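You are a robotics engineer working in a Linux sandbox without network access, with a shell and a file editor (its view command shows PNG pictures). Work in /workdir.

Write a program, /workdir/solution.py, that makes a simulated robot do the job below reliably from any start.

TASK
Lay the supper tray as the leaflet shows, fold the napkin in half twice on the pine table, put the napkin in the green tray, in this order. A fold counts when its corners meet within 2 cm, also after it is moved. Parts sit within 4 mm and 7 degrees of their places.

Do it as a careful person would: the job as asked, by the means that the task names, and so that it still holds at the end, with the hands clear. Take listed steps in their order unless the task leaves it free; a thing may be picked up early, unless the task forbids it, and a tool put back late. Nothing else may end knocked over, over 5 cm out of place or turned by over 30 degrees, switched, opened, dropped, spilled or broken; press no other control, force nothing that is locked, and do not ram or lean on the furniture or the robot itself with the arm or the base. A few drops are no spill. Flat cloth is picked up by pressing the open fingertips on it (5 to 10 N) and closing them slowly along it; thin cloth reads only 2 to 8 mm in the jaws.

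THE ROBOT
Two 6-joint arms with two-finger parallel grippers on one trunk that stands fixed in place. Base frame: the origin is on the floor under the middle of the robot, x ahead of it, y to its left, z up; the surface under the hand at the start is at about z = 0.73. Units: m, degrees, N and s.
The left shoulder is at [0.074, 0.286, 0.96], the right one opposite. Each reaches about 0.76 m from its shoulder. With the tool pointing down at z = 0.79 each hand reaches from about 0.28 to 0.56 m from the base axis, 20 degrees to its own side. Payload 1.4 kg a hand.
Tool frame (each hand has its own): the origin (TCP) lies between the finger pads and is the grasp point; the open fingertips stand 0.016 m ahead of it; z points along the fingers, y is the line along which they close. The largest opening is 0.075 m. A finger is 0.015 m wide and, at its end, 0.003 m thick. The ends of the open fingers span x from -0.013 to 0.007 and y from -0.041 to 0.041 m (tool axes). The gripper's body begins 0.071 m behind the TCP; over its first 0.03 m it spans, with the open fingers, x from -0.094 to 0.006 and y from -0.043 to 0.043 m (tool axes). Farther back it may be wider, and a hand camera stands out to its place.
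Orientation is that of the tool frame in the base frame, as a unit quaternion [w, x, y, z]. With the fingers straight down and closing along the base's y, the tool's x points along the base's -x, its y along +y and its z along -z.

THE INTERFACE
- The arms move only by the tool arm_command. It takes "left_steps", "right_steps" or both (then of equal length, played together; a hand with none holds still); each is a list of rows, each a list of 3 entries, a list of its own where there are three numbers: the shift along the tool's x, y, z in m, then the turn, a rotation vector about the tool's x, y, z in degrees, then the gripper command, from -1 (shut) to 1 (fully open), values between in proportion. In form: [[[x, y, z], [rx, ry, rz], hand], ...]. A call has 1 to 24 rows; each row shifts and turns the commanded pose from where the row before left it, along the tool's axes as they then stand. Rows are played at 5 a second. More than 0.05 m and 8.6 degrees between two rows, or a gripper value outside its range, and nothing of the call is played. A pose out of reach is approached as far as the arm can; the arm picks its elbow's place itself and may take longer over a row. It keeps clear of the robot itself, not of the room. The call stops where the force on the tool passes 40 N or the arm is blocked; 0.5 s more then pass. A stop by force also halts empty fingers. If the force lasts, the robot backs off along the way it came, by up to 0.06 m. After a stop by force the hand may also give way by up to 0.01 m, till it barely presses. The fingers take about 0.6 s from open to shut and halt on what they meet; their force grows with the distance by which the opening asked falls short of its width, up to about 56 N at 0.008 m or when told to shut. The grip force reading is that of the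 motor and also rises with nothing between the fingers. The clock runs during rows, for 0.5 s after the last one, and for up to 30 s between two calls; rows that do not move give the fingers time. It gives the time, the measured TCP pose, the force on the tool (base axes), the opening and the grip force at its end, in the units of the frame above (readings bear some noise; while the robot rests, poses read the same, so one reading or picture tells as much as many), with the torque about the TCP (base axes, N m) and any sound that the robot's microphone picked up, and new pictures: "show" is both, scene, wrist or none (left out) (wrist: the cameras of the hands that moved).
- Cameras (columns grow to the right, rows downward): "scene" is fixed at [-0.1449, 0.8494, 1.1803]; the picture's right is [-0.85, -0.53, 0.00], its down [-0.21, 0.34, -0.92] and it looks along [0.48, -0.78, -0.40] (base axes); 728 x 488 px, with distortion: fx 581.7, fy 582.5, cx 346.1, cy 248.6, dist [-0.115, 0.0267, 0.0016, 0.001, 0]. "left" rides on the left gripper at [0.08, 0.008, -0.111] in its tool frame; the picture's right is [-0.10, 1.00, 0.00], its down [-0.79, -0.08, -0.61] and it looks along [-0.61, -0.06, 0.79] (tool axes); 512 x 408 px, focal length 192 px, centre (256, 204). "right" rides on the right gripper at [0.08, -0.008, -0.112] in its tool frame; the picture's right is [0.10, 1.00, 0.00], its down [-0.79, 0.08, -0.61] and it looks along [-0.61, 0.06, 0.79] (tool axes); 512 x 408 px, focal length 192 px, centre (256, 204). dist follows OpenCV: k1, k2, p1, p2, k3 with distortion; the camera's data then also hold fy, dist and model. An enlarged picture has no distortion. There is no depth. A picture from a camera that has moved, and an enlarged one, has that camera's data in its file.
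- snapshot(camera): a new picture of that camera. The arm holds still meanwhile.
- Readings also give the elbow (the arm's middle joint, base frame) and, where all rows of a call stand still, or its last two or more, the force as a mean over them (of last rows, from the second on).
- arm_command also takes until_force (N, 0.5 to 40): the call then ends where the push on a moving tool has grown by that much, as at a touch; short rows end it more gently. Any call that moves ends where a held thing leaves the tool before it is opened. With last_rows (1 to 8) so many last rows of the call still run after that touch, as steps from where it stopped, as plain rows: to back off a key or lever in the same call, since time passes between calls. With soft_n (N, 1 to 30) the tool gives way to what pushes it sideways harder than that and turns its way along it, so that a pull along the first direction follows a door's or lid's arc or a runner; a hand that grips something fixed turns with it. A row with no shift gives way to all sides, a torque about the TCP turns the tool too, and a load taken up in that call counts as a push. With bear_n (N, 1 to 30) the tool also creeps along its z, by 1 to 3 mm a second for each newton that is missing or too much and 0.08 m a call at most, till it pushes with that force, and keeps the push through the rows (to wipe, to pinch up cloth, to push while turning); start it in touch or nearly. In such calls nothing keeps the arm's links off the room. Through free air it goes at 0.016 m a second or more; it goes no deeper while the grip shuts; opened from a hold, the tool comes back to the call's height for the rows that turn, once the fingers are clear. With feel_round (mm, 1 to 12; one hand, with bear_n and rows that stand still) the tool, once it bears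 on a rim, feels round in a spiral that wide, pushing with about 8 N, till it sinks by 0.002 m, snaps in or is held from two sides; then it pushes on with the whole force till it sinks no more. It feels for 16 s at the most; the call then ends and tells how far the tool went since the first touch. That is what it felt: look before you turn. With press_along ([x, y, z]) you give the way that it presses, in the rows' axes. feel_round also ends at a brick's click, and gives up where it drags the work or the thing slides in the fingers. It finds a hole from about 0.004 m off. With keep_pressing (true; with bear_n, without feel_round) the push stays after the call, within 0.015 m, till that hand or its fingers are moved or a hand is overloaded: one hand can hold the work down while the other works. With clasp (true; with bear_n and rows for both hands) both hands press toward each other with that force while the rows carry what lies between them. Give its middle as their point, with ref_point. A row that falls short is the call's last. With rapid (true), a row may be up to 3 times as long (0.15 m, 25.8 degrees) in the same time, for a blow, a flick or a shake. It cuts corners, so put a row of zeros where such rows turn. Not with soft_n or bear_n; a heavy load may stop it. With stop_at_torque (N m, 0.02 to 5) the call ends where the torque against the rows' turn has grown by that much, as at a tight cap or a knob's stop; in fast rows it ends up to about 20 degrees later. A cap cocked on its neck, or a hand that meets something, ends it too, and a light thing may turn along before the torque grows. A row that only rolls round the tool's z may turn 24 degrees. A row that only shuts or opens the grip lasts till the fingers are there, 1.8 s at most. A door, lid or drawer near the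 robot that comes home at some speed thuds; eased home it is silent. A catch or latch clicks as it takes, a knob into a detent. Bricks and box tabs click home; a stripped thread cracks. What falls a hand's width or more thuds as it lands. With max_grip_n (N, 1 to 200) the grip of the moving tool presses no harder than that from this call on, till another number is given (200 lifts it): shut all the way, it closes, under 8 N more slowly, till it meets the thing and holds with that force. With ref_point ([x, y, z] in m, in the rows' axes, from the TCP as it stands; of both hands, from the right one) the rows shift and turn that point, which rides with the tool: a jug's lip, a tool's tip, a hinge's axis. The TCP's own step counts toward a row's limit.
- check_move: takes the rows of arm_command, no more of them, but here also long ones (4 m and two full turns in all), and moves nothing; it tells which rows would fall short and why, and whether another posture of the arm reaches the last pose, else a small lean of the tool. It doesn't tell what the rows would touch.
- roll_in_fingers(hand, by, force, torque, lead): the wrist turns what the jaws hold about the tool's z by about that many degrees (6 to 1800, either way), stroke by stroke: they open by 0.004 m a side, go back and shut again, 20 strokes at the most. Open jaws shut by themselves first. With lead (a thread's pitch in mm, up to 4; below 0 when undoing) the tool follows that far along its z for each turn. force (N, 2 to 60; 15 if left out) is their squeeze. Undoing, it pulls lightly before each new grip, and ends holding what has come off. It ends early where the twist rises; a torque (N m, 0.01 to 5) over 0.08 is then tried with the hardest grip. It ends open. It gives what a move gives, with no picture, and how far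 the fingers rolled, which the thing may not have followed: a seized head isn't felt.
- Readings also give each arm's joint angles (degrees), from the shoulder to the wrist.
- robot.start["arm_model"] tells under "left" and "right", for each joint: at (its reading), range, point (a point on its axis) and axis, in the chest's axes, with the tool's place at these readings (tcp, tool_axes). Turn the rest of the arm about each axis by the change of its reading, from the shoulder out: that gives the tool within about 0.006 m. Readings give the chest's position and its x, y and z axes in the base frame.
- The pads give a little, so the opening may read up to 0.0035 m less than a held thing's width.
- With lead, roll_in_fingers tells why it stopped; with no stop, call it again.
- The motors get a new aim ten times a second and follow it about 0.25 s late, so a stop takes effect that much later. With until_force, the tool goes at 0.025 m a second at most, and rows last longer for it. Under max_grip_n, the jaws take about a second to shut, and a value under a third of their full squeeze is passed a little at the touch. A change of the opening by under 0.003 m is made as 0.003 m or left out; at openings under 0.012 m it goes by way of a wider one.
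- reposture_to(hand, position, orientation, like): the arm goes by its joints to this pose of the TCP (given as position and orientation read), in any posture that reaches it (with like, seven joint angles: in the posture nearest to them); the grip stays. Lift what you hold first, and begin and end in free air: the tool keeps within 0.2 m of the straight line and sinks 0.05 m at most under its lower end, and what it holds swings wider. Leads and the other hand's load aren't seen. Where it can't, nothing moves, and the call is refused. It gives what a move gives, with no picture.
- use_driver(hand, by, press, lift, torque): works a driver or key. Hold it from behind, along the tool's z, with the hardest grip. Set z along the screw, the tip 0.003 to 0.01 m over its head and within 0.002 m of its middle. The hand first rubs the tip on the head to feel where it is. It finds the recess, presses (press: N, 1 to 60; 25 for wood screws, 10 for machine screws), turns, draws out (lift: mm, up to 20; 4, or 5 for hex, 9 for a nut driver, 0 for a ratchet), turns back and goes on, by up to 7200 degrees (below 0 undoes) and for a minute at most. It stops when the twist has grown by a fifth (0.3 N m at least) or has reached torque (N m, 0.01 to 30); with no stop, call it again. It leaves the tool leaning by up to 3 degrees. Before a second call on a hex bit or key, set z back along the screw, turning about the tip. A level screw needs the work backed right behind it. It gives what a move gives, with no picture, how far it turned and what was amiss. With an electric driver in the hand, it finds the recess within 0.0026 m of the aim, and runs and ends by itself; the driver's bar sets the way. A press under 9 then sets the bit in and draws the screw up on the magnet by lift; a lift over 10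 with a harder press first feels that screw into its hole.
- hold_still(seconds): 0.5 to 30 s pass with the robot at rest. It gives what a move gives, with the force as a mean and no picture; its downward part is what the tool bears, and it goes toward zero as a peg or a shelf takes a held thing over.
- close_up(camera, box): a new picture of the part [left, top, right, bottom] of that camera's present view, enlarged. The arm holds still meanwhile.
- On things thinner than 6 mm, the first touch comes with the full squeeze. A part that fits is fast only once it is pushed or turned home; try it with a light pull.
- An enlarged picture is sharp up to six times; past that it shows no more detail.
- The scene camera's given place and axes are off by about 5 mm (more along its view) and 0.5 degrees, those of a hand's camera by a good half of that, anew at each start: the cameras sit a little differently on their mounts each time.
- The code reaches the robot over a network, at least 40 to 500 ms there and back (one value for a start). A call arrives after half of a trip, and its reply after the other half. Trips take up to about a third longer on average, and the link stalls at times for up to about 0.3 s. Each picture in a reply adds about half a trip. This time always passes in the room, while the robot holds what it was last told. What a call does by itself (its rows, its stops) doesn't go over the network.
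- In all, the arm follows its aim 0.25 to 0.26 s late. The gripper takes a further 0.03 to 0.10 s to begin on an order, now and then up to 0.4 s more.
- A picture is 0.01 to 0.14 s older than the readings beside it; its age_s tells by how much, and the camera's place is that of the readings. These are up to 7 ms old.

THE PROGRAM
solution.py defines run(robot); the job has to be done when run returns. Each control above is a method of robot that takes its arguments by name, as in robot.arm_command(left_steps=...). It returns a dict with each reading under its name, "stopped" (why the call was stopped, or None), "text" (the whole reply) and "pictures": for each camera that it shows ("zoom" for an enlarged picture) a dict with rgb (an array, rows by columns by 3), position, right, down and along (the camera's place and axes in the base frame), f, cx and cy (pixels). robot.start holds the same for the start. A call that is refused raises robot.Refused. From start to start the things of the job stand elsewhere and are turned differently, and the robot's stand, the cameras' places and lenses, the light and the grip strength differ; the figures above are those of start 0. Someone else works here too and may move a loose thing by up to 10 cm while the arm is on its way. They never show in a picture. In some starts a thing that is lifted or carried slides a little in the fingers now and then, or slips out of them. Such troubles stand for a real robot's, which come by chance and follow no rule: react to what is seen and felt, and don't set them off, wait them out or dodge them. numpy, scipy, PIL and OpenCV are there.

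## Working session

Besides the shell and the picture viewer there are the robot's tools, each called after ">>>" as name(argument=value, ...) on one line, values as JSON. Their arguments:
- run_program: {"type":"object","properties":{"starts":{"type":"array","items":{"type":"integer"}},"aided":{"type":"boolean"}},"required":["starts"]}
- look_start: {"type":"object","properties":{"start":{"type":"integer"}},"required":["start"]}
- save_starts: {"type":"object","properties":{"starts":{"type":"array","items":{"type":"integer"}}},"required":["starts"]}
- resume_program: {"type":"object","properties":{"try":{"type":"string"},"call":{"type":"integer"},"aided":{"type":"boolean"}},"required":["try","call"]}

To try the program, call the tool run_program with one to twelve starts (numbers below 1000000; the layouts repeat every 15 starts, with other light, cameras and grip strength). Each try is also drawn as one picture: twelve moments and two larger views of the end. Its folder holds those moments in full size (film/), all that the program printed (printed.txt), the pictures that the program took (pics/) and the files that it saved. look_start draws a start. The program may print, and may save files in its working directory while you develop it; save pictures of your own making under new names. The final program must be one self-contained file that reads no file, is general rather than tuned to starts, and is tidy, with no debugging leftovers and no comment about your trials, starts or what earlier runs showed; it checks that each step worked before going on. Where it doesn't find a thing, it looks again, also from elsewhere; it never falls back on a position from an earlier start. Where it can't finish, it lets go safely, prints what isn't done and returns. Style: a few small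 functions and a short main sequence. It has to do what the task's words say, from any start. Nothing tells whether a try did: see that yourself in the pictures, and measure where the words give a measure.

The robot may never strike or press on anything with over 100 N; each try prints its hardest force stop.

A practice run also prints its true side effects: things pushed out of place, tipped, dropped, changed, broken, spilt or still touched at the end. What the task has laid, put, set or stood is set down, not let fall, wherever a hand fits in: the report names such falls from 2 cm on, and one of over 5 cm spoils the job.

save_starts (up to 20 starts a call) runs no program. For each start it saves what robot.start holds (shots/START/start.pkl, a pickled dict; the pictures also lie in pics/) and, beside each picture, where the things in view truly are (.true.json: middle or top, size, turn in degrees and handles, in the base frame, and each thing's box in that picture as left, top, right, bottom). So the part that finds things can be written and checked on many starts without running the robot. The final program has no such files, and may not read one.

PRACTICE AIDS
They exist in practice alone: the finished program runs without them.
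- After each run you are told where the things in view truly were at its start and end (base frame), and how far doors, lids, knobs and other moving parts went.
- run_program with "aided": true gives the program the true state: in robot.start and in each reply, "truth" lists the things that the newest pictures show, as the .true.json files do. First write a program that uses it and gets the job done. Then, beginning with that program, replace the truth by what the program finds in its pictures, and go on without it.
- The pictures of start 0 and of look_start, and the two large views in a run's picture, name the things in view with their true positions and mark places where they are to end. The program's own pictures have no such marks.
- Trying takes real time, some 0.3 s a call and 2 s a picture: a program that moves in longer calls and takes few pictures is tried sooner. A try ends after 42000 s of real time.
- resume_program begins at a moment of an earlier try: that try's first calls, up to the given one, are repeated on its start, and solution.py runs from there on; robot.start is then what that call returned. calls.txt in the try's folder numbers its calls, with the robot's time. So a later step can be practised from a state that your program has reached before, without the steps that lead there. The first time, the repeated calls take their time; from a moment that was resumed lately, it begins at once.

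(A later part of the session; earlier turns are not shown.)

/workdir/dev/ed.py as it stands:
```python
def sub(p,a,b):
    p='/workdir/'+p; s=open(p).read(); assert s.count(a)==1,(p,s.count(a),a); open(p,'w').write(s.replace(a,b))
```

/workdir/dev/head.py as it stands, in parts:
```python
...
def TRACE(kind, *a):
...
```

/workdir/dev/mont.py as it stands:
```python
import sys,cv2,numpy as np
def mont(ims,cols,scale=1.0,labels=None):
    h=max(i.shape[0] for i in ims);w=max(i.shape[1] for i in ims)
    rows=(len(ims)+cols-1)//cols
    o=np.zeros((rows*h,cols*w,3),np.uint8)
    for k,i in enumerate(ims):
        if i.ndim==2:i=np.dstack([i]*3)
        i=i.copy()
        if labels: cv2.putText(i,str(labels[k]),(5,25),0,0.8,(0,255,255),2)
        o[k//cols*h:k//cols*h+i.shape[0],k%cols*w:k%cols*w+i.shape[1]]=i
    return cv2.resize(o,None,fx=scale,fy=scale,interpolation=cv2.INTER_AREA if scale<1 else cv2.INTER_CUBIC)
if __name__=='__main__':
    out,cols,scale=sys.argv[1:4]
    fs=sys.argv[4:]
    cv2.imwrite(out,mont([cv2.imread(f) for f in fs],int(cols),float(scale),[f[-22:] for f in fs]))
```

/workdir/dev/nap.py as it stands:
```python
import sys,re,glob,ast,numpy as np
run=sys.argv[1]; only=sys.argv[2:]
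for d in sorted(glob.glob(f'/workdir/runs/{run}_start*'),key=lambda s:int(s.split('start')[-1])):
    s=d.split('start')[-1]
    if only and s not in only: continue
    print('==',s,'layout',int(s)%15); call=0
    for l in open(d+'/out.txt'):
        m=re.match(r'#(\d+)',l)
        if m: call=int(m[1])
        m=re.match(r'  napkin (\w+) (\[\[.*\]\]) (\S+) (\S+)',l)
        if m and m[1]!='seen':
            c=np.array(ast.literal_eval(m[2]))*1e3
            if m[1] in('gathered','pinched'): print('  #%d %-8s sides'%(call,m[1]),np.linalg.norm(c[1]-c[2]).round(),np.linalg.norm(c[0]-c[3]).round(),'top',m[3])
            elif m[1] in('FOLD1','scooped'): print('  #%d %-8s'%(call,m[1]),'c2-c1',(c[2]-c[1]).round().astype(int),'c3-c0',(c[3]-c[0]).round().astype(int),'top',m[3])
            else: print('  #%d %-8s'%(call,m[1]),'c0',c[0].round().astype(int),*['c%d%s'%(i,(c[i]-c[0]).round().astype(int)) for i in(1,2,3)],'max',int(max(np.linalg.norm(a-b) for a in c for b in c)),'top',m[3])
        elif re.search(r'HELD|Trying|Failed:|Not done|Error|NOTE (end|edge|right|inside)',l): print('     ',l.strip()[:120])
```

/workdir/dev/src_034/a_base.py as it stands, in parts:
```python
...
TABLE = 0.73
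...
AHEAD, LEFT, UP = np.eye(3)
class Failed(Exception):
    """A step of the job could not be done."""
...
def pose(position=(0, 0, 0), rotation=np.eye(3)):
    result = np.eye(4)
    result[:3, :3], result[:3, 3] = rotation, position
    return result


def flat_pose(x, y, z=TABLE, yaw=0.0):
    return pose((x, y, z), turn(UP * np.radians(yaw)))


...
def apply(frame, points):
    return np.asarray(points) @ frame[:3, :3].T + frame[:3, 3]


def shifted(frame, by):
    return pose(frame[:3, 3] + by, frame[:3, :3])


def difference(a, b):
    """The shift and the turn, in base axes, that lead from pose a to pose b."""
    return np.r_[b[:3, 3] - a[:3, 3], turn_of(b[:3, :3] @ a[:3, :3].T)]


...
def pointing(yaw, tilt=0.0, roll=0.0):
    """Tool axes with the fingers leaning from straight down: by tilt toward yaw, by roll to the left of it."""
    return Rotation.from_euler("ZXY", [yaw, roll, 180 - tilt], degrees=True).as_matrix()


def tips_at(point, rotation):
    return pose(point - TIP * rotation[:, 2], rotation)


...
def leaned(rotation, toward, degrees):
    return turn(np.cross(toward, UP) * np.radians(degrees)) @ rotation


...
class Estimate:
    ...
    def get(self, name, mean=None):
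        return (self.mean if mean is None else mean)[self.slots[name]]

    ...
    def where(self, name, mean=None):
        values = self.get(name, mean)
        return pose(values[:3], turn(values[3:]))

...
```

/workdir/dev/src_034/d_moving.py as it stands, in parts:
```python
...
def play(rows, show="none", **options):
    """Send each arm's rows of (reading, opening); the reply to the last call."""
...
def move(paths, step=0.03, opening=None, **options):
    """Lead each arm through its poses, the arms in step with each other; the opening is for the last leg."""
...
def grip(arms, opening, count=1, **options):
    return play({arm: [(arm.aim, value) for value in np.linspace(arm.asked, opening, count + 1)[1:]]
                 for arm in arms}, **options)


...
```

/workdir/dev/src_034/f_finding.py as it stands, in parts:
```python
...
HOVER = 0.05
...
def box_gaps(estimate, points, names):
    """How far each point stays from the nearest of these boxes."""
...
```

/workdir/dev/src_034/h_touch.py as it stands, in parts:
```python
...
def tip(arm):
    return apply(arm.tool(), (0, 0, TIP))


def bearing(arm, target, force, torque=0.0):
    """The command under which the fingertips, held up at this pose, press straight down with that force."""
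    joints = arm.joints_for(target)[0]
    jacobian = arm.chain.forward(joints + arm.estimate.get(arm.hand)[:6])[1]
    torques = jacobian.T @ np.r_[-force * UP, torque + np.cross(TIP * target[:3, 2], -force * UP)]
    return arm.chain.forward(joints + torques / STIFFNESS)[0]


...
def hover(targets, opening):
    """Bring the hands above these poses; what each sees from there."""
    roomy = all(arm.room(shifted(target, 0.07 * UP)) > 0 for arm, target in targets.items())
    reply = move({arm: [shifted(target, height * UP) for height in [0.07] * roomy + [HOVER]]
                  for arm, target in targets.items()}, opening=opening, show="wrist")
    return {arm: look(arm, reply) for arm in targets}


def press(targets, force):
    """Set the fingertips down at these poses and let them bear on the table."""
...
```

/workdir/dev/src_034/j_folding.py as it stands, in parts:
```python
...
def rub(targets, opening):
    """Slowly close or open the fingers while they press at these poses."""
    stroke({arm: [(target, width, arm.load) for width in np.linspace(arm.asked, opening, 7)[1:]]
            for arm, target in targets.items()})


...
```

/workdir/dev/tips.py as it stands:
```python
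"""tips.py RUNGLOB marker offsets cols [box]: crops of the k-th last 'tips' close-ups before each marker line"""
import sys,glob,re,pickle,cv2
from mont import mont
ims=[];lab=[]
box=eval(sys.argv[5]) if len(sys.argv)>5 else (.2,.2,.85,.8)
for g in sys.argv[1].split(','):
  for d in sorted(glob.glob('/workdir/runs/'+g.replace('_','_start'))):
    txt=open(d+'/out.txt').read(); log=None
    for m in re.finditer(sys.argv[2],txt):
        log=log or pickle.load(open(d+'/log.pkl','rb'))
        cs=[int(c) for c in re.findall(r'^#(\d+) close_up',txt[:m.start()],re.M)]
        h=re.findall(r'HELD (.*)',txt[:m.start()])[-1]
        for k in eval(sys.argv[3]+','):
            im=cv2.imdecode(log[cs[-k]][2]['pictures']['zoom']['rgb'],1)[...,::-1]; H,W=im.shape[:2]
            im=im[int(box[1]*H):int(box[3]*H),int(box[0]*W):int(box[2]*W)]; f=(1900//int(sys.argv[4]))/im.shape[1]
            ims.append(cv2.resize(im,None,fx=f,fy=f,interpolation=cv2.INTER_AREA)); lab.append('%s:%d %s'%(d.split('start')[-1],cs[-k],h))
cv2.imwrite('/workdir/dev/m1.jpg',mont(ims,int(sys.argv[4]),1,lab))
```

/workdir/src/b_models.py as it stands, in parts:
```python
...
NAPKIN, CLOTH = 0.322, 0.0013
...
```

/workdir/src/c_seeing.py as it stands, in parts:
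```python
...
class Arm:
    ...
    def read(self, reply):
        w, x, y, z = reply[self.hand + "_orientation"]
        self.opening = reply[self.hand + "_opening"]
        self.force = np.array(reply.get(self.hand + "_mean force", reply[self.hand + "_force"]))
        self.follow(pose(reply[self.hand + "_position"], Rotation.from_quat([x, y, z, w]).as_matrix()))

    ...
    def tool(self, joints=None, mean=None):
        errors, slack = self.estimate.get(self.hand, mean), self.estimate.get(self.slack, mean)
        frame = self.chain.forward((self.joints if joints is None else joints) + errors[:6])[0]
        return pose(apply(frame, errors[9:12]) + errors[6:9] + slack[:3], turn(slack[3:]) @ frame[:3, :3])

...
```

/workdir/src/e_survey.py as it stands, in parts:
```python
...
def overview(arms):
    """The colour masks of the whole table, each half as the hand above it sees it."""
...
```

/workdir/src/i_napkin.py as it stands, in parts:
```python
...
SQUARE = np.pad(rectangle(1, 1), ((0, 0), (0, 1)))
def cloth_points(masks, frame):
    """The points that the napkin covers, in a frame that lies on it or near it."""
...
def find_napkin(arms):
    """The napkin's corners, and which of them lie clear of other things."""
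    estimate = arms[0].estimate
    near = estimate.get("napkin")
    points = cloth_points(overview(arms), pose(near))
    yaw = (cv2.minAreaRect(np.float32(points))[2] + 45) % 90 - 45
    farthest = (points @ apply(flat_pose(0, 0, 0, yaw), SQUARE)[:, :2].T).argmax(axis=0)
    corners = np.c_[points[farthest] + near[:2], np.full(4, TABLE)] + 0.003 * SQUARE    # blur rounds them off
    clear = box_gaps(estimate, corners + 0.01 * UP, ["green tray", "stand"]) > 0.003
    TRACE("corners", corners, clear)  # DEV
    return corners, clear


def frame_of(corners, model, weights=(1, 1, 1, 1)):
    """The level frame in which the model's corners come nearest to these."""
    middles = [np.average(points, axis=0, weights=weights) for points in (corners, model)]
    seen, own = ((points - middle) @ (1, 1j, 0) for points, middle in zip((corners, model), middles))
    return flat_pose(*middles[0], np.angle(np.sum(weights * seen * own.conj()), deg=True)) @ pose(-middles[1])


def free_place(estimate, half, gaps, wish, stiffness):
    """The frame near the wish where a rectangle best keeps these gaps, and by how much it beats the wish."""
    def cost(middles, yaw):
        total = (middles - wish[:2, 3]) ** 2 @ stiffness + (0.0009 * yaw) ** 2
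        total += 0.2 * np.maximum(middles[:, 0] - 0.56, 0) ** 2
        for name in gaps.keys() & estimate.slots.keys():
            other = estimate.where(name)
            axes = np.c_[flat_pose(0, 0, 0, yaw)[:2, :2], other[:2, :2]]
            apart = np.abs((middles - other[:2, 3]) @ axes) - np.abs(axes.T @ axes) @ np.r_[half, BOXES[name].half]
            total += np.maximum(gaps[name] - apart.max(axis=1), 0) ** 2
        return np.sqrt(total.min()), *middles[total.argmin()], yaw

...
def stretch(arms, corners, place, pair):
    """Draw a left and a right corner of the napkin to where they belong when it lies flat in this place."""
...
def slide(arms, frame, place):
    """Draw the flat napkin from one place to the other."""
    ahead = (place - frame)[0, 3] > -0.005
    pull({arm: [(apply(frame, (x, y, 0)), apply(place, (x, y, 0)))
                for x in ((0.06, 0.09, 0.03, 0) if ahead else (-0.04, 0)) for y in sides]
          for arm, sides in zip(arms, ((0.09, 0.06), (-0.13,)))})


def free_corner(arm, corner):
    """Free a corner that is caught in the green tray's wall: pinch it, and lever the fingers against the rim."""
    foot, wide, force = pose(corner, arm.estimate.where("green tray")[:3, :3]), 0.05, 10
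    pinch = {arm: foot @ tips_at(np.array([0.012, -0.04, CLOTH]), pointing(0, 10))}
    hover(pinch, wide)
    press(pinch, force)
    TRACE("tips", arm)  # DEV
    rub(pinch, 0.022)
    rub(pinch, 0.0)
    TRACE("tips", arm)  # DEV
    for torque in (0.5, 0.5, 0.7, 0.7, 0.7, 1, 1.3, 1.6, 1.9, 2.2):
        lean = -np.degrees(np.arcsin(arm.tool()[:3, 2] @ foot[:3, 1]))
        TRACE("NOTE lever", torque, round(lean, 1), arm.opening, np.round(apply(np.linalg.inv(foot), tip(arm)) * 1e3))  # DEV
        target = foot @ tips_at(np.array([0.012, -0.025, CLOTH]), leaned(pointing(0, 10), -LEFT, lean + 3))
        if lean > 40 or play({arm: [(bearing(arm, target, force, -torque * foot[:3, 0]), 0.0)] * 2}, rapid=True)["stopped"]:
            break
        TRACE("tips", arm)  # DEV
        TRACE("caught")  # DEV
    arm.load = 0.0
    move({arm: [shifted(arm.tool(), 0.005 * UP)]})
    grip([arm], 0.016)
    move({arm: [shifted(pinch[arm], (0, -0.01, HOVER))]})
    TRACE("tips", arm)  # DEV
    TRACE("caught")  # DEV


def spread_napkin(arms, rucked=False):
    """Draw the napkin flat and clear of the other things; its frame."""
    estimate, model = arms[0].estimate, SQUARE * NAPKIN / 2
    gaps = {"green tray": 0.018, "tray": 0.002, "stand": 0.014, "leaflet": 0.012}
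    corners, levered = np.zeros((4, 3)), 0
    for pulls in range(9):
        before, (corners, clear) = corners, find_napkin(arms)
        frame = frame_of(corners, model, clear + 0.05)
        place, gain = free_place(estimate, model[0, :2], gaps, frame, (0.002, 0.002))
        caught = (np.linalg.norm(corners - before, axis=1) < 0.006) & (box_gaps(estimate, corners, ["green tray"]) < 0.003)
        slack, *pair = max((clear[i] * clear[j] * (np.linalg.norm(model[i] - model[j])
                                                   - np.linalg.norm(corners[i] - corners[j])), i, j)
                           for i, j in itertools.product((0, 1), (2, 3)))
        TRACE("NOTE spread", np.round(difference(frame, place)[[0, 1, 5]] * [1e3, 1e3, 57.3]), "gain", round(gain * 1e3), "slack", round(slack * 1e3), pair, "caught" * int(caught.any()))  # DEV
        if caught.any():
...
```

```bash
cd /workdir; python3 dev/nap.py 034 151 153 161 163 164 | cut -c1-150; grep -h "NOTE spread" runs/034_start*/out.txt | head -70
```

```text
== 151 layout 1
  #215 gathered sides 289.0 291.0 top 0.746
      HELD [1.8, 1.8] [5.0, 8.7]
  #218 pinched  sides 287.0 282.0 top 0.75
  #223 FOLD1    c2-c1 [-4  7  0] c3-c0 [-3  9  0] top 0.744
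      NOTE end -1
      HELD [2.4] [10.7]
  #234 scooped  c2-c1 [-10   3   1] c3-c0 [-5  5 -1] top 0.755
      NOTE right end [  8. 177.]
  #237 down     c0 [ 558 -289  731] c1[-19  86  32] c2[-29  85  17] c3[-5  7  0] max 93 top 0.768
  #241 FOLD2    c0 [ 558 -289  731] c1[ 3 -7  1] c2[-3 -1  2] c3[-5  7  0] max 16 top 0.75
  #244 pinned   c0 [ 558 -289  732] c1[ 4 -7  0] c2[-3 -1  1] c3[-5  7 -1] max 16 top 0.75
      NOTE edge 9
      HELD 2.4
  #251 held     c0 [ 558 -289  731] c1[ 4 -6  1] c2[-3  0  2] c3[-5  7  0] max 15 top 0.754
  #265 carried  c0 [361 220 737] c1[3 2 0] c2[-4  7  1] c3[-5  3 -1] max 8 top 0.772
      NOTE inside 1.0 6364
  #272 TRAY     c0 [361 220 737] c1[3 2 0] c2[-4  7  1] c3[-5  3 -1] max 8 top 0.754
== 153 layout 3
  #211 gathered sides 289.0 284.0 top 0.746
      HELD [1.9, 1.9] [6.8, 7.1]
  #214 pinched  sides 286.0 280.0 top 0.749
  #219 FOLD1    c2-c1 [-6  6  0] c3-c0 [-7  9  0] top 0.743
      NOTE end -1
      HELD [3.0] [8.0]
  #230 scooped  c2-c1 [-4  1  0] c3-c0 [-11   3   0] top 0.758
      NOTE right end [ 10. 185.]
  #233 down     c0 [ 559 -292  731] c1[-19  81  16] c2[-21  80  14] c3[-11   5   0] max 84 top 0.773
  #237 FOLD2    c0 [ 559 -292  731] c1[-1 -5  2] c2[-7  9 15] c3[-11   5   0] max 20 top 0.765
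  #240 pinned   c0 [ 558 -292  732] c1[ 0 -6  4] c2[-12  22  31] c3[-10   5  -1] max 40 top 0.765
      NOTE edge 0
      HELD 2.2
  #247 held     c0 [ 558 -293  731] c1[-1 -6  2] c2[-12  23  32] c3[-11   5   0] max 43 top 0.763
  #261 carried  c0 [433 252 737] c1[2 3 0] c2[ 4 24  1] c3[-11   2  -1] max 26 top 0.777
      NOTE inside 1.0 7110
  #268 TRAY     c0 [433 252 737] c1[2 3 0] c2[ 5 24  1] c3[-11   2  -1] max 27 top 0.761
== 161 layout 11
  #218 gathered sides 291.0 290.0 top 0.746
      HELD [1.8, 1.8] [7.4, 7.5]
  #221 pinched  sides 287.0 282.0 top 0.751
  #226 FOLD1    c2-c1 [-8  6  1] c3-c0 [-6  7  0] top 0.745
      NOTE end 0
      HELD [2.3] [9.1]
  #237 scooped  c2-c1 [-6  2  0] c3-c0 [-10   4  -1] top 0.758
      NOTE right end [ 10. 188.]
  #240 down     c0 [ 564 -294  732] c1[-31  82  14] c2[-32  80  12] c3[-9  6 -1] max 88 top 0.773
  #244 FOLD2    c0 [ 564 -294  732] c1[-2 -6 -1] c2[-12   6   2] c3[-9  6 -1] max 15 top 0.763
  #247 pinned   c0 [ 564 -294  732] c1[-2 -6 -1] c2[-14   6   6] c3[-9  6 -1] max 18 top 0.761
      NOTE edge 4
      HELD 8.3
  #254 held     c0 [ 564 -294  732] c1[-2 -6 -1] c2[-13   7   7] c3[-9  6 -1] max 18 top 0.768
  #268 carried  c0 [385 260 737] c1[0 0 1] c2[ 1 27  1] c3[-11   8  -1] max 27 top 0.764
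      NOTE inside 1.0 6838
  #275 TRAY     c0 [385 260 737] c1[0 0 1] c2[ 1 27  2] c3[-11   8  -1] max 27 top 0.764
== 163 layout 13
  #267 gathered sides 288.0 290.0 top 0.746
      HELD [1.8, 1.8] [4.5, 7.0]
  #270 pinched  sides 287.0 283.0 top 0.747
  #275 FOLD1    c2-c1 [-6  4  0] c3-c0 [-6  7  0] top 0.744
      NOTE end -1
      HELD [3.2] [7.6]
  #286 scooped  c2-c1 [-7  1  0] c3-c0 [-8  4 -1] top 0.752
      NOTE right end [  7. 181.]
  #289 down     c0 [ 558 -291  732] c1[-13  80  19] c2[-17  78  16] c3[-8  5 -1] max 83 top 0.772
  #293 FOLD2    c0 [ 558 -291  732] c1[ 1 -8  0] c2[0 5 7] c3[-8  5 -1] max 15 top 0.763
  #296 pinned   c0 [ 557 -292  732] c1[ 2 -8  0] c2[1 5 2] c3[-7  6 -1] max 16 top 0.763
      NOTE edge 7
      HELD 8.0
  #303 held     c0 [ 557 -292  732] c1[ 3 -7  0] c2[1 7 2] c3[-7  6 -1] max 16 top 0.765
  #317 carried  c0 [435 248 736] c1[1 0 1] c2[ 4 26  3] c3[-8 11  0] max 26 top 0.773
      NOTE inside 1.0 7212
  #324 TRAY     c0 [435 248 736] c1[0 0 1] c2[ 4 25  2] c3[-8 11  0] max 25 top 0.767
== 164 layout 14
  #220 gathered sides 288.0 291.0 top 0.746
      HELD [1.9, 1.9] [7.8, 8.3]
  #223 pinched  sides 288.0 281.0 top 0.749
  #228 FOLD1    c2-c1 [-3  4  0] c3-c0 [-2  9  0] top 0.744
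      NOTE end -1
      HELD [10.6] [10.9]
  #239 scooped  c2-c1 [  0  12 -26] c3-c0 [-3  6 -1] top 0.763
      Trying again: the fingers do not hold the two layers neatly
  #241 FOLD1    c2-c1 [-3  4  0] c3-c0 [-3  7 -1] top 0.745
      NOTE end -2
      HELD [2.7] [6.0]
  #252 scooped  c2-c1 [ -4  12 -32] c3-c0 [-5  4 -1] top 0.763
      NOTE right end [  8. 181.]
  #255 down     c0 [ 611 -280  732] c1[-19  67  43] c2[-33  79   2] c3[-4  5 -1] max 85 top 0.778
  #259 FOLD2    c0 [ 612 -280  732] c1[-13  -8  -1] c2[-13   0   2] c3[-5  5 -1] max 15 top 0.754
  #262 pinned   c0 [ 611 -280  732] c1[-12  -8   0] c2[-11   0   2] c3[-4  5 -1] max 15 top 0.753
      NOTE edge -4
      HELD 2.3
  #269 held     c0 [ 611 -281  732] c1[-11  -8   0] c2[-10   6   3] c3[-4  5 -1] max 14 top 0.754
  #283 carried  c0 [454 146 737] c1[-8  0  1] c2[-5 20  2] c3[-8  0 -1] max 20 top 0.772
      NOTE inside 0.997 6495
  #290 TRAY     c0 [454 146 737] c1[-8  0  1] c2[-5 20  2] c3[-8 -1 -1] max 21 top 0.765
   NOTE spread [ 0. -8.  2.] gain 11 slack -2 [0, 2] 
   NOTE spread [-1. -1.  0.] gain 1 slack 0 [0, 2] 
   NOTE spread [-0. -3.  0.] gain 1 slack 0 [0, 2] 
   NOTE spread [ 99. -39.   7.] gain 60 slack 0 [0, 2] 
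   NOTE spread [-4. -4.  1.] gain 5 slack 4 [0, 2] 
   NOTE spread [-4. -5.  1.] gain 5 slack 2 [0, 2] 
   NOTE spread [ 26. -35.   3.] gain 35 slack 16 [0, 2] 
   NOTE spread [ 8. -4.  3.] gain 4 slack 15 [1, 2] 
   NOTE spread [7. 4. 1.] gain 2 slack 26 [0, 2] 
   NOTE spread [7. 9. 2.] gain 3 slack 32 [1, 2] 
   NOTE spread [6. 9. 2.] gain 3 slack 31 [0, 2] 
   NOTE spread [ 5. 14.  1.] gain 5 slack 44 [1, 2] 
   NOTE spread [ 5. 12.  3.] gain 4 slack 33 [0, 2] 
   NOTE spread [ 7. 16.  1.] gain 7 slack 48 [1, 2] 
   NOTE spread [ 7. 16.  1.] gain 7 slack 44 [1, 2] 
   NOTE spread [ 6. 15.  2.] gain 6 slack 42 [1, 2] 
   NOTE spread [10. 17.  2.] gain 8 slack 49 [0, 2] 
   NOTE spread [ 7. 24.  2.] gain 12 slack 54 [1, 2] 
   NOTE spread [ 8. 26.  2.] gain 13 slack 56 [0, 2] 
   NOTE spread [ 5. 36.  1.] gain 22 slack 66 [0, 2] 
   NOTE spread [ 1. 19.  2.] gain 7 slack 49 [1, 2] 
   NOTE spread [ 8. 20.  2.] gain 9 slack 53 [0, 2] 
   NOTE spread [ 4. 20.  2.] gain 8 slack 51 [1, 2] 
   NOTE spread [ 9. 22.  2.] gain 11 slack 52 [0, 2] 
   NOTE spread [-8. 12. -1.] gain 5 slack 31 [1, 2] 
   NOTE spread [8. 9. 3.] gain 4 slack 33 [0, 2] 
   NOTE spread [ 4. 12.  1.] gain 3 slack 38 [1, 2] 
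   NOTE spread [9. 8. 3.] gain 4 slack 39 [0, 2] 
   NOTE spread [ 2. 10.  2.] gain 2 slack 37 [1, 2] 
   NOTE spread [ 5. 11.  1.] gain 3 slack 41 [0, 2] 
   NOTE spread [ 2. 11.  1.] gain 3 slack 43 [1, 2] 
   NOTE spread [ 6. 10.  1.] gain 3 slack 41 [0, 2] 
   NOTE spread [-0. 11.  1.] gain 3 slack 41 [1, 2] 
   NOTE spread [ 4. 11.  1.] gain 3 slack 44 [0, 2] 
   NOTE spread [ 3. 14.  1.] gain 5 slack 48 [1, 2] 
   NOTE spread [ 5. 12.  2.] gain 4 slack 43 [0, 2] 
   NOTE spread [ 6. 19.  2.] gain 8 slack 50 [1, 2] 
   NOTE spread [ 7. 14.  3.] gain 5 slack 42 [0, 2] 
   NOTE spread [ 6. 20.  3.] gain 8 slack 42 [0, 2] 
   NOTE spread [ 8. 24.  2.] gain 12 slack 50 [0, 2] 
   NOTE spread [ 9. 28.  3.] gain 14 slack 57 [1, 2] 
   NOTE spread [11. 28.  2.] gain 16 slack 56 [1, 2] 
   NOTE spread [ 7. 25.  3.] gain 11 slack 53 [0, 2] 
   NOTE spread [ 9. 29.  3.] gain 15 slack 57 [1, 2] 
   NOTE spread [10. 30.  3.] gain 16 slack 55 [1, 2] 
   NOTE spread [10. 33.  2.] gain 20 slack 64 [1, 2] 
   NOTE spread [ 6. 24.  5.] gain 10 slack 54 [0, 2] 
   NOTE spread [-0. 12.  2.] gain 3 slack 39 [1, 2] 
   NOTE spread [ 5. 12.  2.] gain 3 slack 42 [0, 2] 
   NOTE spread [ 3. 15.  1.] gain 5 slack 46 [1, 2] 
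   NOTE spread [ 6. 11.  3.] gain 3 slack 38 [0, 2] 
   NOTE spread [ 6. 17.  1.] gain 7 slack 50 [1, 2] 
   NOTE spread [ 7. 16.  2.] gain 6 slack 45 [0, 2] 
   NOTE spread [ 5. 20.  2.] gain 9 slack 50 [1, 2] 
   NOTE spread [ 9. 17.  2.] gain 7 slack 48 [0, 2] 
   NOTE spread [ 6. 28.  3.] gain 14 slack 51 [1, 2] 
   NOTE spread [ 7. 31.  2.] gain 16 slack 60 [1, 2] 
   NOTE spread [ 5. 37.  1.] gain 23 slack 59 [0, 2] 
   NOTE spread [ 2. 22.  2.] gain 9 slack 51 [1, 2] 
   NOTE spread [ 8. 15.  3.] gain 6 slack 45 [0, 2] 
   NOTE spread [ 6. 22.  3.] gain 9 slack 49 [0, 2] 
   NOTE spread [ 6. 22.  2.] gain 9 slack 51 [1, 2] 
   NOTE spread [ 7. 20.  3.] gain 8 slack 51 [0, 2] 
   NOTE spread [10. 33.  3.] gain 18 slack 61 [0, 2] 
   NOTE spread [ 9. 36.  4.] gain 19 slack 64 [1, 2] 
   NOTE spread [ 8. 38.  3.] gain 21 slack 70 [1, 2] 
   NOTE spread [ 2. 44.  2.] gain 27 slack 69 [0, 2] 
   NOTE spread [ 6. 46.  2.] gain 29 slack 73 [0, 2] 
   NOTE spread [ 8. 46.  2.] gain 29 slack 81 [0, 2] 
   NOTE spread [16. 48.  6.] gain 30 slack 89 [0, 2] 
```

```bash
cd /workdir; for d in runs/034_start* runs/032_start*; do echo -n "${d: -3}: "; grep -E "^   side|Trying|FOLD1" $d/out.txt | cut -c1-48 | sed 's/   side//; s/left/L/; s/right/R/; s/Trying again: the/T:/; s/napkin FOLD1.*/F1/' | head -14 | tr '\n' ' ' | cut -c1-260; echo; done
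```

```text
150:  L -163 158  R -160 164  L -146 144  R -143 141   F1 

151:  L -164 157  R -161 162  L -147 143  R -144 138   F1 

152:  L -146 157 T: napkin does not lie flat under  L -155 150 T: napkin does not lie flat under  L -155 150 T: napkin does not lie flat under  L -157 149  R -175 152  L -145 139  R -162 140 

153:  L -166 156  R -154 161  L -144 143  R -143 140   F1 

154: Trying the tea cup again: the tea cup is no long Trying again: a stroke was stopped: stopped in r Trying again: a stroke was stopped: stopped in r Trying again: a stroke was stopped: stopped in r  L -163 164  R -158 164  L -150 145  R -141 139   F1 T: napkin's

156:  L -157 164  R -156 157 T: napkin is not in sight  L -164 159  R -155 159 T: napkin is not in sight  L -161 157  R -159 156 T: napkin is not in sight  L -162 158  R -159 155 

158: Trying the relish dish again: the relish dish is  L -160 156  R -158 164  L -143 143  R -143 139   F1 

160:  L -159 155  R -158 162 T: napkin is not in sight Trying again: a pose is out of reach  L -160 150  R -157 157 T: napkin is not in sight  L -160 148  R -151 150 

161:  L -161 161  R -157 165  L -142 142  R -143 139   F1 

162:  L -140 165 T: napkin does not lie flat under  L -142 166  R -158 164  L -149 125  R -147 141 T: ridge is not in the napkin's m  L -143 164  R -156 163  L -146 126  R -147 140 T: ridge is not in the napkin's m  L -142 166  R -157 161 

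163:  L -160 156  R -158 162  L -146 142  R -143 139   F1 

164:  L -164 161  R -159 161  L -148 146  R -145 139   F1 T: fingers do not hold the two la   F1 

136:  L -160 158  R -157 165  L -146 144  R -143 138   F1 Trying again: a move was stopped: L hand out  Trying again: a move was stopped: L hand out  Trying again: a move was stopped: L hand out  

137:  L -161 155  R -158 159  L -146 139  R -144 140   F1 

138:  L -164 156  R -157 160  L -145 141  R -141 140   F1 T: napkin is out of reach T: napkin is out of reach T: napkin is out of reach 

139: Trying the tea cup again: the fingers did not ge Trying the tea cup again: the tea cup is no long Trying the tea cup again: the tea cup is no long Trying the tea cup again: the tea cup is no long  L -159 161  R -138 173 Trying again: a pose is out of reach  L 

140:  L -157 158  R -156 162  L -137 135  R -142 136   F1 

141:  L -165 158  R -158 161  L -143 138  R -142 137   F1 Trying again: a pose is out of reach   F1 T: napkin is out of reach T: napkin is out of reach T: napkin is out of reach 

142:  L -165 156  R -157 165  L -146 144  R -145 138   F1 

144:  L -161 157  R -157 165  L -146 140  R -144 137   F1 

145: 
147:  L -157 155  R -157 165  L -146 140  R -144 141   F1 

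148:  L -162 157  R -160 161  L -146 142  R -142 141   F1 

149:  L -162 162  R -156 163  L -147 143  R -145 137   F1 
```

```bash
cd /workdir/dev; cat > p1.py <<'EOF'
from ed import sub
sub('src/i_napkin.py','''    estimate = arms[0].estimate
    near = estimate.get("napkin")
    points = cloth_points(overview(arms), pose(near))
    yaw = (cv2.minAreaRect(np.float32(points))[2] + 45) % 90 - 45
    farthest = (points @ apply(flat_pose(0, 0, 0, yaw), SQUARE)[:, :2].T).argmax(axis=0)
    corners = np.c_[points[farthest] + near[:2], np.full(4, TABLE)] + 0.003 * SQUARE    # blur rounds them off
    clear''','''    estimate, masks, corners = arms[0].estimate, overview(arms), []
    near = flat_pose(*estimate.get("napkin")[:2])
    near = near @ flat_pose(0, 0, 0, (cv2.minAreaRect(np.float32(cloth_points(masks, near)))[2] + 45) % 90 - 45)
    points = np.pad(cloth_points(masks, near), ((0, 0), (0, 1)))
    for way in SQUARE:
        around = points[np.linalg.norm(points - points[np.argmax(points @ way)], axis=1) < 0.025]
        corners.append(way * ((way * around).max(axis=0) + 0.0015))    # blur rounds the corner off
    corners = apply(near, corners)
    clear''')
sub('src/i_napkin.py','''            total += np.maximum(gaps[name] - apart.max(axis=1), 0) ** 2
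''','''            total += np.maximum(gaps[name] - apart.max(axis=1), 0) ** 2 + 9 * np.minimum(apart.max(axis=1), 0) ** 2
''')
s=open('../src/i_napkin.py').read()
a=s.index('def free_corner'); 
s=s[:a]+'''def free_corner(arm, corner):
    """Free a corner that is caught in the green tray's wall: pinch it, and lever the fingers against the rim."""
    foot, force = pose(corner, arm.estimate.where("green tray")[:3, :3]), 10
    pinch = {arm: foot @ tips_at(np.array([0.012, -0.04, CLOTH]), pointing(0, 10))}
    hover(pinch, 0.05)
    press(pinch, force)
    rub(pinch, 0.022)
    play({arm: [(bearing(arm, pinch[arm], force), 0.0)]})
    TRACE("tips", arm)  # DEV
    for torque in (0.5, 0.7, 0.7, 0.7, 0.8, 1, 1.3, 1.6):
        lean = -np.degrees(np.arcsin(arm.tool()[:3, 2] @ foot[:3, 1]))
        TRACE("NOTE lever", torque, round(lean, 1), arm.opening, np.round(apply(np.linalg.inv(foot), tip(arm)) * 1e3))  # DEV
        target = foot @ tips_at(np.array([0.012, -0.025, CLOTH]), leaned(pointing(0, 10), -LEFT, lean + 3))
        levering = bearing(arm, target, force, -torque * foot[:3, 0])
        if lean > 30 or play({arm: [(levering, 0.0)] * 2}, rapid=True)["stopped"]:
            break
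        TRACE("caught")  # DEV
    arm.aim, arm.load = arm.reading, 0.0
    move({arm: [shifted(arm.tool(), 0.005 * UP)]})
    grip([arm], 0.016)
    move({arm: [shifted(pinch[arm], (0, -0.01, HOVER))]})
    TRACE("tips", arm)  # DEV
    TRACE("caught")  # DEV


def spread_napkin(arms, rucked=False):
    """Draw the napkin flat and clear of the other things; its frame."""
    estimate, model, corners = arms[0].estimate, SQUARE * NAPKIN / 2, np.zeros((4, 3))
    gaps = {"green tray": 0.018, "tray": 0.002, "stand": 0.014, "leaflet": 0.012}
    for pulls in range(8):
        before, (corners, clear) = corners, find_napkin(arms)
        frame = frame_of(corners, model, clear + 0.05)
        place, gain = free_place(estimate, model[0, :2], gaps, frame, (0.002, 0.002))
        unmoved = np.linalg.norm(corners - before, axis=1) < 0.006
        caught = unmoved & (box_gaps(estimate, corners, ["green tray"]) < 0.003)
        slack, *pair = max((clear[i] * clear[j] * (np.linalg.norm(model[i] - model[j])
                                                   - np.linalg.norm(corners[i] - corners[j])), i, j)
                           for i, j in itertools.product((0, 1), (2, 3)))
        TRACE("NOTE spread", np.round(difference(frame, place)[[0, 1, 5]] * [1e3, 1e3, 57.3]), "gain", round(gain * 1e3), "slack", round(slack * 1e3), pair, "caught" * int(caught.any()))  # DEV
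        if caught.any():
            free_corner(arms[0], corners[caught][0])
        elif slack > 0.013 + 0.002 * pulls or (rucked and not pulls):
            stretch(arms, corners, place, pair)
        elif gain > 0.008 + 0.001 * pulls:
            slide(arms, frame, place)
        else:
            return frame
    raise Failed("the napkin does not come to lie flat and free")


'''
open('../src/i_napkin.py','w').write(s)
EOF
grep -n "lever\|caught" ../runs/034_start154/out.txt | head -40; grep -n "lever" -B12 -A10 ../runs/034_start154/out.txt | sed -n 1,90p | cut -c1-170
```

```text
265:   NOTE spread [-4. -9.  3.] gain 10 slack 20 [0, 2] caught
302:   NOTE spread [ -1. -12.   0.] gain 9 slack 11 [0, 2] caught
341:   NOTE spread [ -0. -15.   0.] gain 10 slack 6 [0, 2] caught
394:   NOTE spread [-5. -6.  4.] gain 10 slack 17 [0, 2] caught
404:   NOTE lever 0.5 -0.7 0.0016 [ 10. -38.   2.]
407:   NOTE caught [ -16. -102.    5.] [0.424, 0.245, 0.745] -79.0 0
408:   NOTE lever 0.5 5.1 0.0016 [ 11. -36.   2.]
411:   NOTE caught [ -17. -103.    5.] [0.424, 0.245, 0.745] -79.0 0
412:   NOTE lever 0.7 10.4 0.0017 [ 11. -38.   3.]
415:   NOTE caught [ -17. -103.    5.] [0.424, 0.245, 0.745] -79.0 0
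416:   NOTE lever 0.7 16.0 0.0017 [ 11. -41.   4.]
419:   NOTE caught [ -22. -110.    1.] [0.424, 0.245, 0.745] -79.0 0
420:   NOTE lever 0.7 22.1 0.0016 [ 11. -42.   5.]
423:   NOTE caught [ -22. -114.    1.] [0.424, 0.245, 0.745] -79.0 0
424:   NOTE lever 1 29.0 0.0016 [ 11. -44.   7.]
427:   NOTE caught [ -24. -120.    1.] [0.424, 0.247, 0.745] -79.0 0
428:   NOTE lever 1.3 36.4 0.0016 [ 11. -45.   9.]
431:   NOTE caught [ -23. -124.    2.] [0.423, 0.249, 0.745] -80.0 0
432:   NOTE lever 1.6 43.9 0.0016 [ 10. -44.  12.]
437:   NOTE caught [ -30. -109.    1.] [0.423, 0.249, 0.745] -80.0 0
392-   corners [[723, 165], [419, 169], [421, -153], [729, -167]] [1, 0, 1, 1]
393-  napkin seen [[0.744, -0.172, 0.731], [0.73, 0.148, 0.731], [0.425, 0.159, 0.735], [0.421, -0.155, 0.731]] 0.743 0.99
394-   NOTE spread [-5. -6.  4.] gain 10 slack 17 [0, 2] caught
395-#175 t=238.9 {'show': 'wrist'}  l12 [0.444 0.117 0.803] F[0.7, -0.8, 0.1] o=50.1 g=0
396-   fit l green tray 24 24 24 0.11 arm [-0.2  0.3  0.3] [-0.  -0.   0.1] at [0.4154 0.2746 0.73  ] [ 0.   0.  10.2]
397-#176 t=240.0 {'max_grip_n': 200}  l2 [0.444 0.118 0.774] F[0.4, 0.0, -0.3] o=50.1 g=0
398-#177 t=242.0   l6 [0.442 0.118 0.75 ] F[-1.2, 0.8, 10.5] o=49.9 g=0
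399-   drift press [-0.2 -2.9  1.8][-0.1  0.  -0.5]
400-#178 close_up {'camera': 'left', 'box': [126, 70, 386, 278]}
401-#179 t=244.7   l6 [0.441 0.122 0.749] F[-1.8, 0.3, 10.0] o=21.6 g=2
402-#180 t=247.7   l6 [0.441 0.122 0.749] F[-0.6, 0.2, 10.1] o=1.6 g=51
403-#181 close_up {'camera': 'left', 'box': [126, 70, 386, 278]}
404:   NOTE lever 0.5 -0.7 0.0016 [ 10. -38.   2.]
405-#182 t=248.8 {'rapid': True}  l2 [0.442 0.126 0.751] F[1.0, -1.3, 9.4] o=1.6 g=51
406-#183 close_up {'camera': 'left', 'box': [126, 70, 386, 278]}
407-   NOTE caught [ -16. -102.    5.] [0.424, 0.245, 0.745] -79.0 0
408:   NOTE lever 0.5 5.1 0.0016 [ 11. -36.   2.]
409-#184 t=249.9 {'rapid': True}  l2 [0.442 0.126 0.753] F[-0.1, -2.3, 10.1] o=1.7 g=50
410-#185 close_up {'camera': 'left', 'box': [126, 70, 386, 278]}
411-   NOTE caught [ -17. -103.    5.] [0.424, 0.245, 0.745] -79.0 0
412:   NOTE lever 0.7 10.4 0.0017 [ 11. -38.   3.]
413-#186 t=251.0 {'rapid': True}  l2 [0.442 0.126 0.755] F[1.1, -1.6, 11.1] o=1.7 g=52
414-#187 close_up {'camera': 'left', 'box': [126, 70, 386, 278]}
415-   NOTE caught [ -17. -103.    5.] [0.424, 0.245, 0.745] -79.0 0
416:   NOTE lever 0.7 16.0 0.0017 [ 11. -41.   4.]
417-#188 t=252.0 {'rapid': True}  l2 [0.442 0.127 0.757] F[-1.8, -1.1, 6.0] o=1.6 g=51
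418-#189 close_up {'camera': 'left', 'box': [126, 70, 386, 278]}
419-   NOTE caught [ -22. -110.    1.] [0.424, 0.245, 0.745] -79.0 0
420:   NOTE lever 0.7 22.1 0.0016 [ 11. -42.   5.]
421-#190 t=253.2 {'rapid': True}  l2 [0.441 0.127 0.76 ] F[1.4, -4.5, 6.5] o=1.6 g=51
422-#191 close_up {'camera': 'left', 'box': [126, 70, 386, 278]}
423-   NOTE caught [ -22. -114.    1.] [0.424, 0.245, 0.745] -79.0 0
424:   NOTE lever 1 29.0 0.0016 [ 11. -44.   7.]
425-#192 t=254.3 {'rapid': True}  l2 [0.44  0.129 0.762] F[0.5, -3.6, 6.5] o=1.6 g=51
426-#193 close_up {'camera': 'left', 'box': [126, 70, 386, 278]}
427-   NOTE caught [ -24. -120.    1.] [0.424, 0.247, 0.745] -79.0 0
428:   NOTE lever 1.3 36.4 0.0016 [ 11. -45.   9.]
429-#194 t=255.4 {'rapid': True}  l2 [0.438 0.132 0.765] F[1.3, -3.5, 7.5] o=1.6 g=51
430-#195 close_up {'camera': 'left', 'box': [126, 70, 386, 278]}
431-   NOTE caught [ -23. -124.    2.] [0.423, 0.249, 0.745] -80.0 0
432:   NOTE lever 1.6 43.9 0.0016 [ 10. -44.  12.]
433-#196 t=256.5   l2 [0.436 0.13  0.768] F[-0.2, -0.2, -1.8] o=1.6 g=51
434-#197 t=257.4   l1 [0.437 0.126 0.774] F[0.4, -0.6, 0.4] o=15.5 g=0
435-#198 t=259.2   l6 [0.442 0.114 0.794] F[-3.1, 2.5, -0.2] o=15.6 g=0
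436-#199 close_up {'camera': 'left', 'box': [126, 70, 386, 278]}
437-   NOTE caught [ -30. -109.    1.] [0.423, 0.249, 0.745] -80.0 0
438-#200 t=261.9 {'show': 'wrist'}  l10 [0.367 0.106 1.027] F[0.3, -0.3, -0.8] o=75.0 g=0 r10 [ 0.363 -0.167  1.03 ] F[0.2, -0.8, -0.1] o=75.0 g=0
439-   fit r tray 57 53 53 0.12 arm [-0.1  0.   0.1] [-0. -0.  0.] at [ 0.3812 -0.3328  0.73  ] [-0.   0.   0.4]
440-   fit r green tray 42 37 26 0.37 arm [ 0.1 -0.1  0.1] [ 0.  -0.  -0.1] at [0.4154 0.2746 0.73  ] [ 0.   0.  10.2]
441-   fit l green tray 45 26 25 0.12 arm [1.1 0.2 0.8] [ 0.2 -0.2 -0.1] at [0.4153 0.2746 0.73  ] [ 0.   0.  10.2]
442-   fit l tray 64 60 60 0.12 arm [-0.2 -0.9  0.8] [-0.1  0.  -0.1] at [ 0.3812 -0.3328  0.73  ] [-0.   0.   0.4]
```

```bash
cd /workdir/dev; sed -i 's/    play({arm: \[(bearing(arm, pinch\[arm\], force), 0.0)\]})/    grip([arm], 0.0)/' p1.py; python3 p1.py; python3 tips.py '034_150,034_154,034_158,034_151,034_153,034_164' 'napkin scooped' 3,2,1 6; python3 nap.py 034 150 154 158 | cut -c1-140; for r in 030 032; do python3 nap.py $r | grep -E "==|HELD \[[0-9.]+\] |FOLD2|right end" | cut -c1-130; done
```

```text
== 150 layout 0
  #213 gathered sides 289.0 290.0 top 0.746
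      HELD [1.9, 1.6] [5.7, 7.8]
  #216 pinched  sides 289.0 283.0 top 0.747
  #221 FOLD1    c2-c1 [-2  5 -1] c3-c0 [-7  6 -1] top 0.744
      NOTE end 3
      HELD [1.9] [7.1]
  #232 scooped  c2-c1 [13 -8 -1] c3-c0 [-21 -10   0] top 0.754
      NOTE right end [ 23. 188.]
  #235 down     c0 [ 626 -271  731] c1[-58  71  31] c2[-27  44   7] c3[-21 -10   0] max 96 top 0.771
  #239 FOLD2    c0 [ 626 -271  731] c1[-26 -18   1] c2[-21  40   3] c3[-21 -10   0] max 58 top 0.769
  #242 pinned   c0 [ 625 -271  731] c1[-25 -19   1] c2[-21  40   3] c3[-21 -10   0] max 59 top 0.768
      NOTE edge 7
      HELD 2.6
  #249 held     c0 [ 626 -271  731] c1[-24 -16   0] c2[-20  39   2] c3[-22 -10   0] max 55 top 0.767
  #263 carried  c0 [583 272 736] c1[-18 -14   1] c2[-22  14   4] c3[-17 -18   0] max 32 top 0.775
      NOTE inside 1.0 6743
  #270 TRAY     c0 [583 272 736] c1[-17 -14   1] c2[-21  13   4] c3[-17 -18   0] max 31 top 0.77
== 154 layout 4
      Trying the tea cup again: the tea cup is no longer there
      Trying again: a stroke was stopped: stopped in row 5 (left hand): the held thing left the tool; the commanded pose is no
      Trying again: a stroke was stopped: stopped in row 4 (left hand): the held thing left the tool; the commanded pose is no
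      Trying again: a stroke was stopped: stopped in row 4 (left hand): the held thing left the tool; the commanded pose is no
  #316 gathered sides 289.0 298.0 top 0.745
      HELD [1.8, 1.8] [5.1, 6.2]
  #319 pinched  sides 286.0 282.0 top 0.746
  #324 FOLD1    c2-c1 [-4  1 -1] c3-c0 [-4 13  0] top 0.744
      NOTE end 7
      HELD [1.7] [8.6]
  #335 scooped  c2-c1 [ 4  1 -1] c3-c0 [-5 10  0] top 0.745
      NOTE right end [  7. 242.]
  #338 down     c0 [ 651 -253  731] c1[-52  92   1] c2[ 27 183   0] c3[-4 13  0] max 184 top 0.773
      Trying again: the napkin's corners do not meet
      Trying again: the napkin's corners do not meet
      Trying again: the napkin's corners do not meet
      Not done: putting the napkin in the green tray (the napkin's corners do not meet)
== 158 layout 8
      Trying the relish dish again: the relish dish is no longer there
  #224 gathered sides 290.0 290.0 top 0.746
      HELD [1.9, 1.8] [8.1, 8.7]
  #227 pinched  sides 287.0 283.0 top 0.75
  #232 FOLD1    c2-c1 [-4  7  0] c3-c0 [-1  7 -1] top 0.743
      NOTE end 2
      HELD [1.9] [13.1]
  #243 scooped  c2-c1 [-17   2   0] c3-c0 [-1  7 -1] top 0.749
      NOTE right end [-87. 118.]
  #245 down     c0 [ 561 -382  732] c1[-10 133  32] c2[-40 143   8] c3[-2  7 -1] max 148 top 0.764
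  #249 FOLD2    c0 [ 561 -382  732] c1[-1 57  0] c2[-10  61   4] c3[-2  7 -1] max 61 top 0.756
  #252 pinned   c0 [ 559 -383  732] c1[ 1 57  0] c2[-8 62  4] c3[-1  7 -1] max 62 top 0.755
      NOTE edge 16
      HELD 1.6
  #259 held     c0 [ 558 -384  732] c1[ 2 56  0] c2[-1 65  3] c3[ 0  7 -1] max 65 top 0.765
  #274 carried  c0 [411 206 769] c1[  8  46 -33] c2[ 23  80 -32] c3[-4  1 -6] max 89 top 0.774
      NOTE inside 1.0 7351
  #281 TRAY     c0 [411 206 769] c1[  8  45 -33] c2[ 23  79 -33] c3[-4  1 -6] max 88 top 0.774
== 106 layout 1
      HELD [2.2] [10.9]
      NOTE right end 14
  #485 FOLD2    c0 [ 567 -287  732] c1[-11   0   1] c2[-14   9   4] c3[-8  2 -1] max 17 top 0.758
== 107 layout 2
== 108 layout 3
      HELD [2.4] [7.9]
      NOTE right end 13
  #305 FOLD2    c0 [ 558 -294  731] c1[-5  4  2] c2[-19   9   3] c3[-6  9  0] max 21 top 0.752
== 110 layout 5
== 111 layout 6
== 112 layout 7
      HELD [1.9] [7.9]
      HELD [1.9] [10.1]
      HELD [1.9] [11.0]
      HELD [2.2] [7.9]
      NOTE right end 11
  #258 FOLD2    c0 [ 654 -221  731] c1[-13  -3   2] c2[-17  10   9] c3[-13  -2   0] max 21 top 0.766
== 114 layout 9
      HELD [2.6] [8.1]
      NOTE right end 10
  #250 FOLD2    c0 [ 651 -251  732] c1[-11   1   1] c2[-18   7   2] c3[-5  6 -1] max 19 top 0.771
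== 115 layout 10
== 118 layout 13
      HELD [2.5] [11.5]
      NOTE right end 14
  #167 FOLD2    c0 [ 562 -282  731] c1[-1  3  2] c2[-5 15  3] c3[-11   2   0] max 16 top 0.758
== 119 layout 14
      HELD [1.8] [12.8]
      HELD [2.0] [7.3]
      HELD [2.0] [14.7]
      HELD [1.8] [10.5]
== 124 layout 4
== 132 layout 12
      HELD [2.5] [10.7]
      NOTE right end 11
  #521 FOLD2    c0 [ 564 -287  731] c1[-16   0   2] c2[-19  14   3] c3[-10   4   0] max 23 top 0.764
== 136 layout 1
      HELD [2.3] [12.1]
      NOTE right end [ 12. 184.]
  #248 FOLD2    c0 [ 562 -287  731] c1[-1 -9  0] c2[-5  2  4] c3[-7  5  0] max 15 top 0.758
  #260 FOLD2    c0 [387  54 731] c1[-3  0  2] c2[-11  20   2] c3[-10   2   0] max 22 top 0.761
  #265 FOLD2    c0 [387  54 731] c1[-3  0  2] c2[-11  20   2] c3[-10   2   0] max 22 top 0.761
  #270 FOLD2    c0 [387  54 731] c1[-3  0  2] c2[-11  20   2] c3[-10   2   0] max 22 top 0.761
== 137 layout 2
      HELD [2.6] [5.2]
      NOTE right end [  8. 180.]
  #269 FOLD2    c0 [ 599 -303  732] c1[ 1 -4  0] c2[-1  5  2] c3[-5  5 -1] max 10 top 0.751
== 138 layout 3
      HELD [2.4] [9.3]
      NOTE right end [  9. 182.]
  #257 FOLD2    c0 [ 552 -407  731] c1[-2 -4  1] c2[-6  7  3] c3[-8 10  0] max 15 top 0.752
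  #259 FOLD2    c0 [ 552 -407  731] c1[-2 -4  1] c2[-6  7  3] c3[-8 10  0] max 15 top 0.752
  #261 FOLD2    c0 [ 552 -407  731] c1[-2 -4  1] c2[-6  7  3] c3[-8 10  0] max 15 top 0.752
  #263 FOLD2    c0 [ 552 -407  731] c1[-2 -4  1] c2[-6  7  3] c3[-8 10  0] max 15 top 0.752
== 139 layout 4
== 140 layout 5
      HELD [2.6] [6.0]
      NOTE right end [ 14. 182.]
  #234 FOLD2    c0 [ 658 -260  732] c1[2 1 0] c2[-5  4  4] c3[-8  3 -1] max 10 top 0.753
== 141 layout 6
      HELD [2.4] [12.2]
      NOTE right end [ 29. 151.]
  #285 FOLD2    c0 [ 655 -276  732] c1[-188    2   42] c2[-223    6   26] c3[-9 -5 -1] max 224 top 0.774
  #287 FOLD2    c0 [ 655 -276  732] c1[-188    2   42] c2[-223    6   26] c3[-9 -5 -1] max 224 top 0.774
  #289 FOLD2    c0 [ 655 -276  732] c1[-188    2   42] c2[-223    6   26] c3[-9 -5 -1] max 224 top 0.774
  #291 FOLD2    c0 [ 655 -276  732] c1[-188    2   42] c2[-223    6   26] c3[-9 -5 -1] max 224 top 0.774
== 142 layout 7
      HELD [2.7] [7.5]
      NOTE right end [  9. 182.]
  #241 FOLD2    c0 [ 658 -247  732] c1[ -3 -13  -1] c2[-4 -5  1] c3[-9  3 -1] max 17 top 0.751
== 144 layout 9
      HELD [2.5] [7.3]
      NOTE right end [  9. 183.]
  #237 FOLD2    c0 [ 658 -250  732] c1[ -5 -10  -1] c2[-6  0  1] c3[-10   5  -1] max 15 top 0.762
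== 145 layout 10
== 147 layout 12
      HELD [2.8] [7.9]
      NOTE right end [  9. 179.]
  #262 FOLD2    c0 [ 546 -412  731] c1[ 0 -2  1] c2[0 7 3] c3[-10   4   0] max 11 top 0.759
== 148 layout 13
      HELD [2.2] [6.3]
      NOTE right end [ 14. 184.]
  #232 FOLD2    c0 [ 562 -285  731] c1[ 3 -6  1] c2[-6  0  3] c3[-8  5  0] max 15 top 0.76
== 149 layout 14
      HELD [2.2] [10.5]
      NOTE right end [  9. 189.]
  #260 FOLD2    c0 [ 607 -289  731] c1[0 0 1] c2[-2 10  3] c3[-1  6  0] max 10 top 0.758
```

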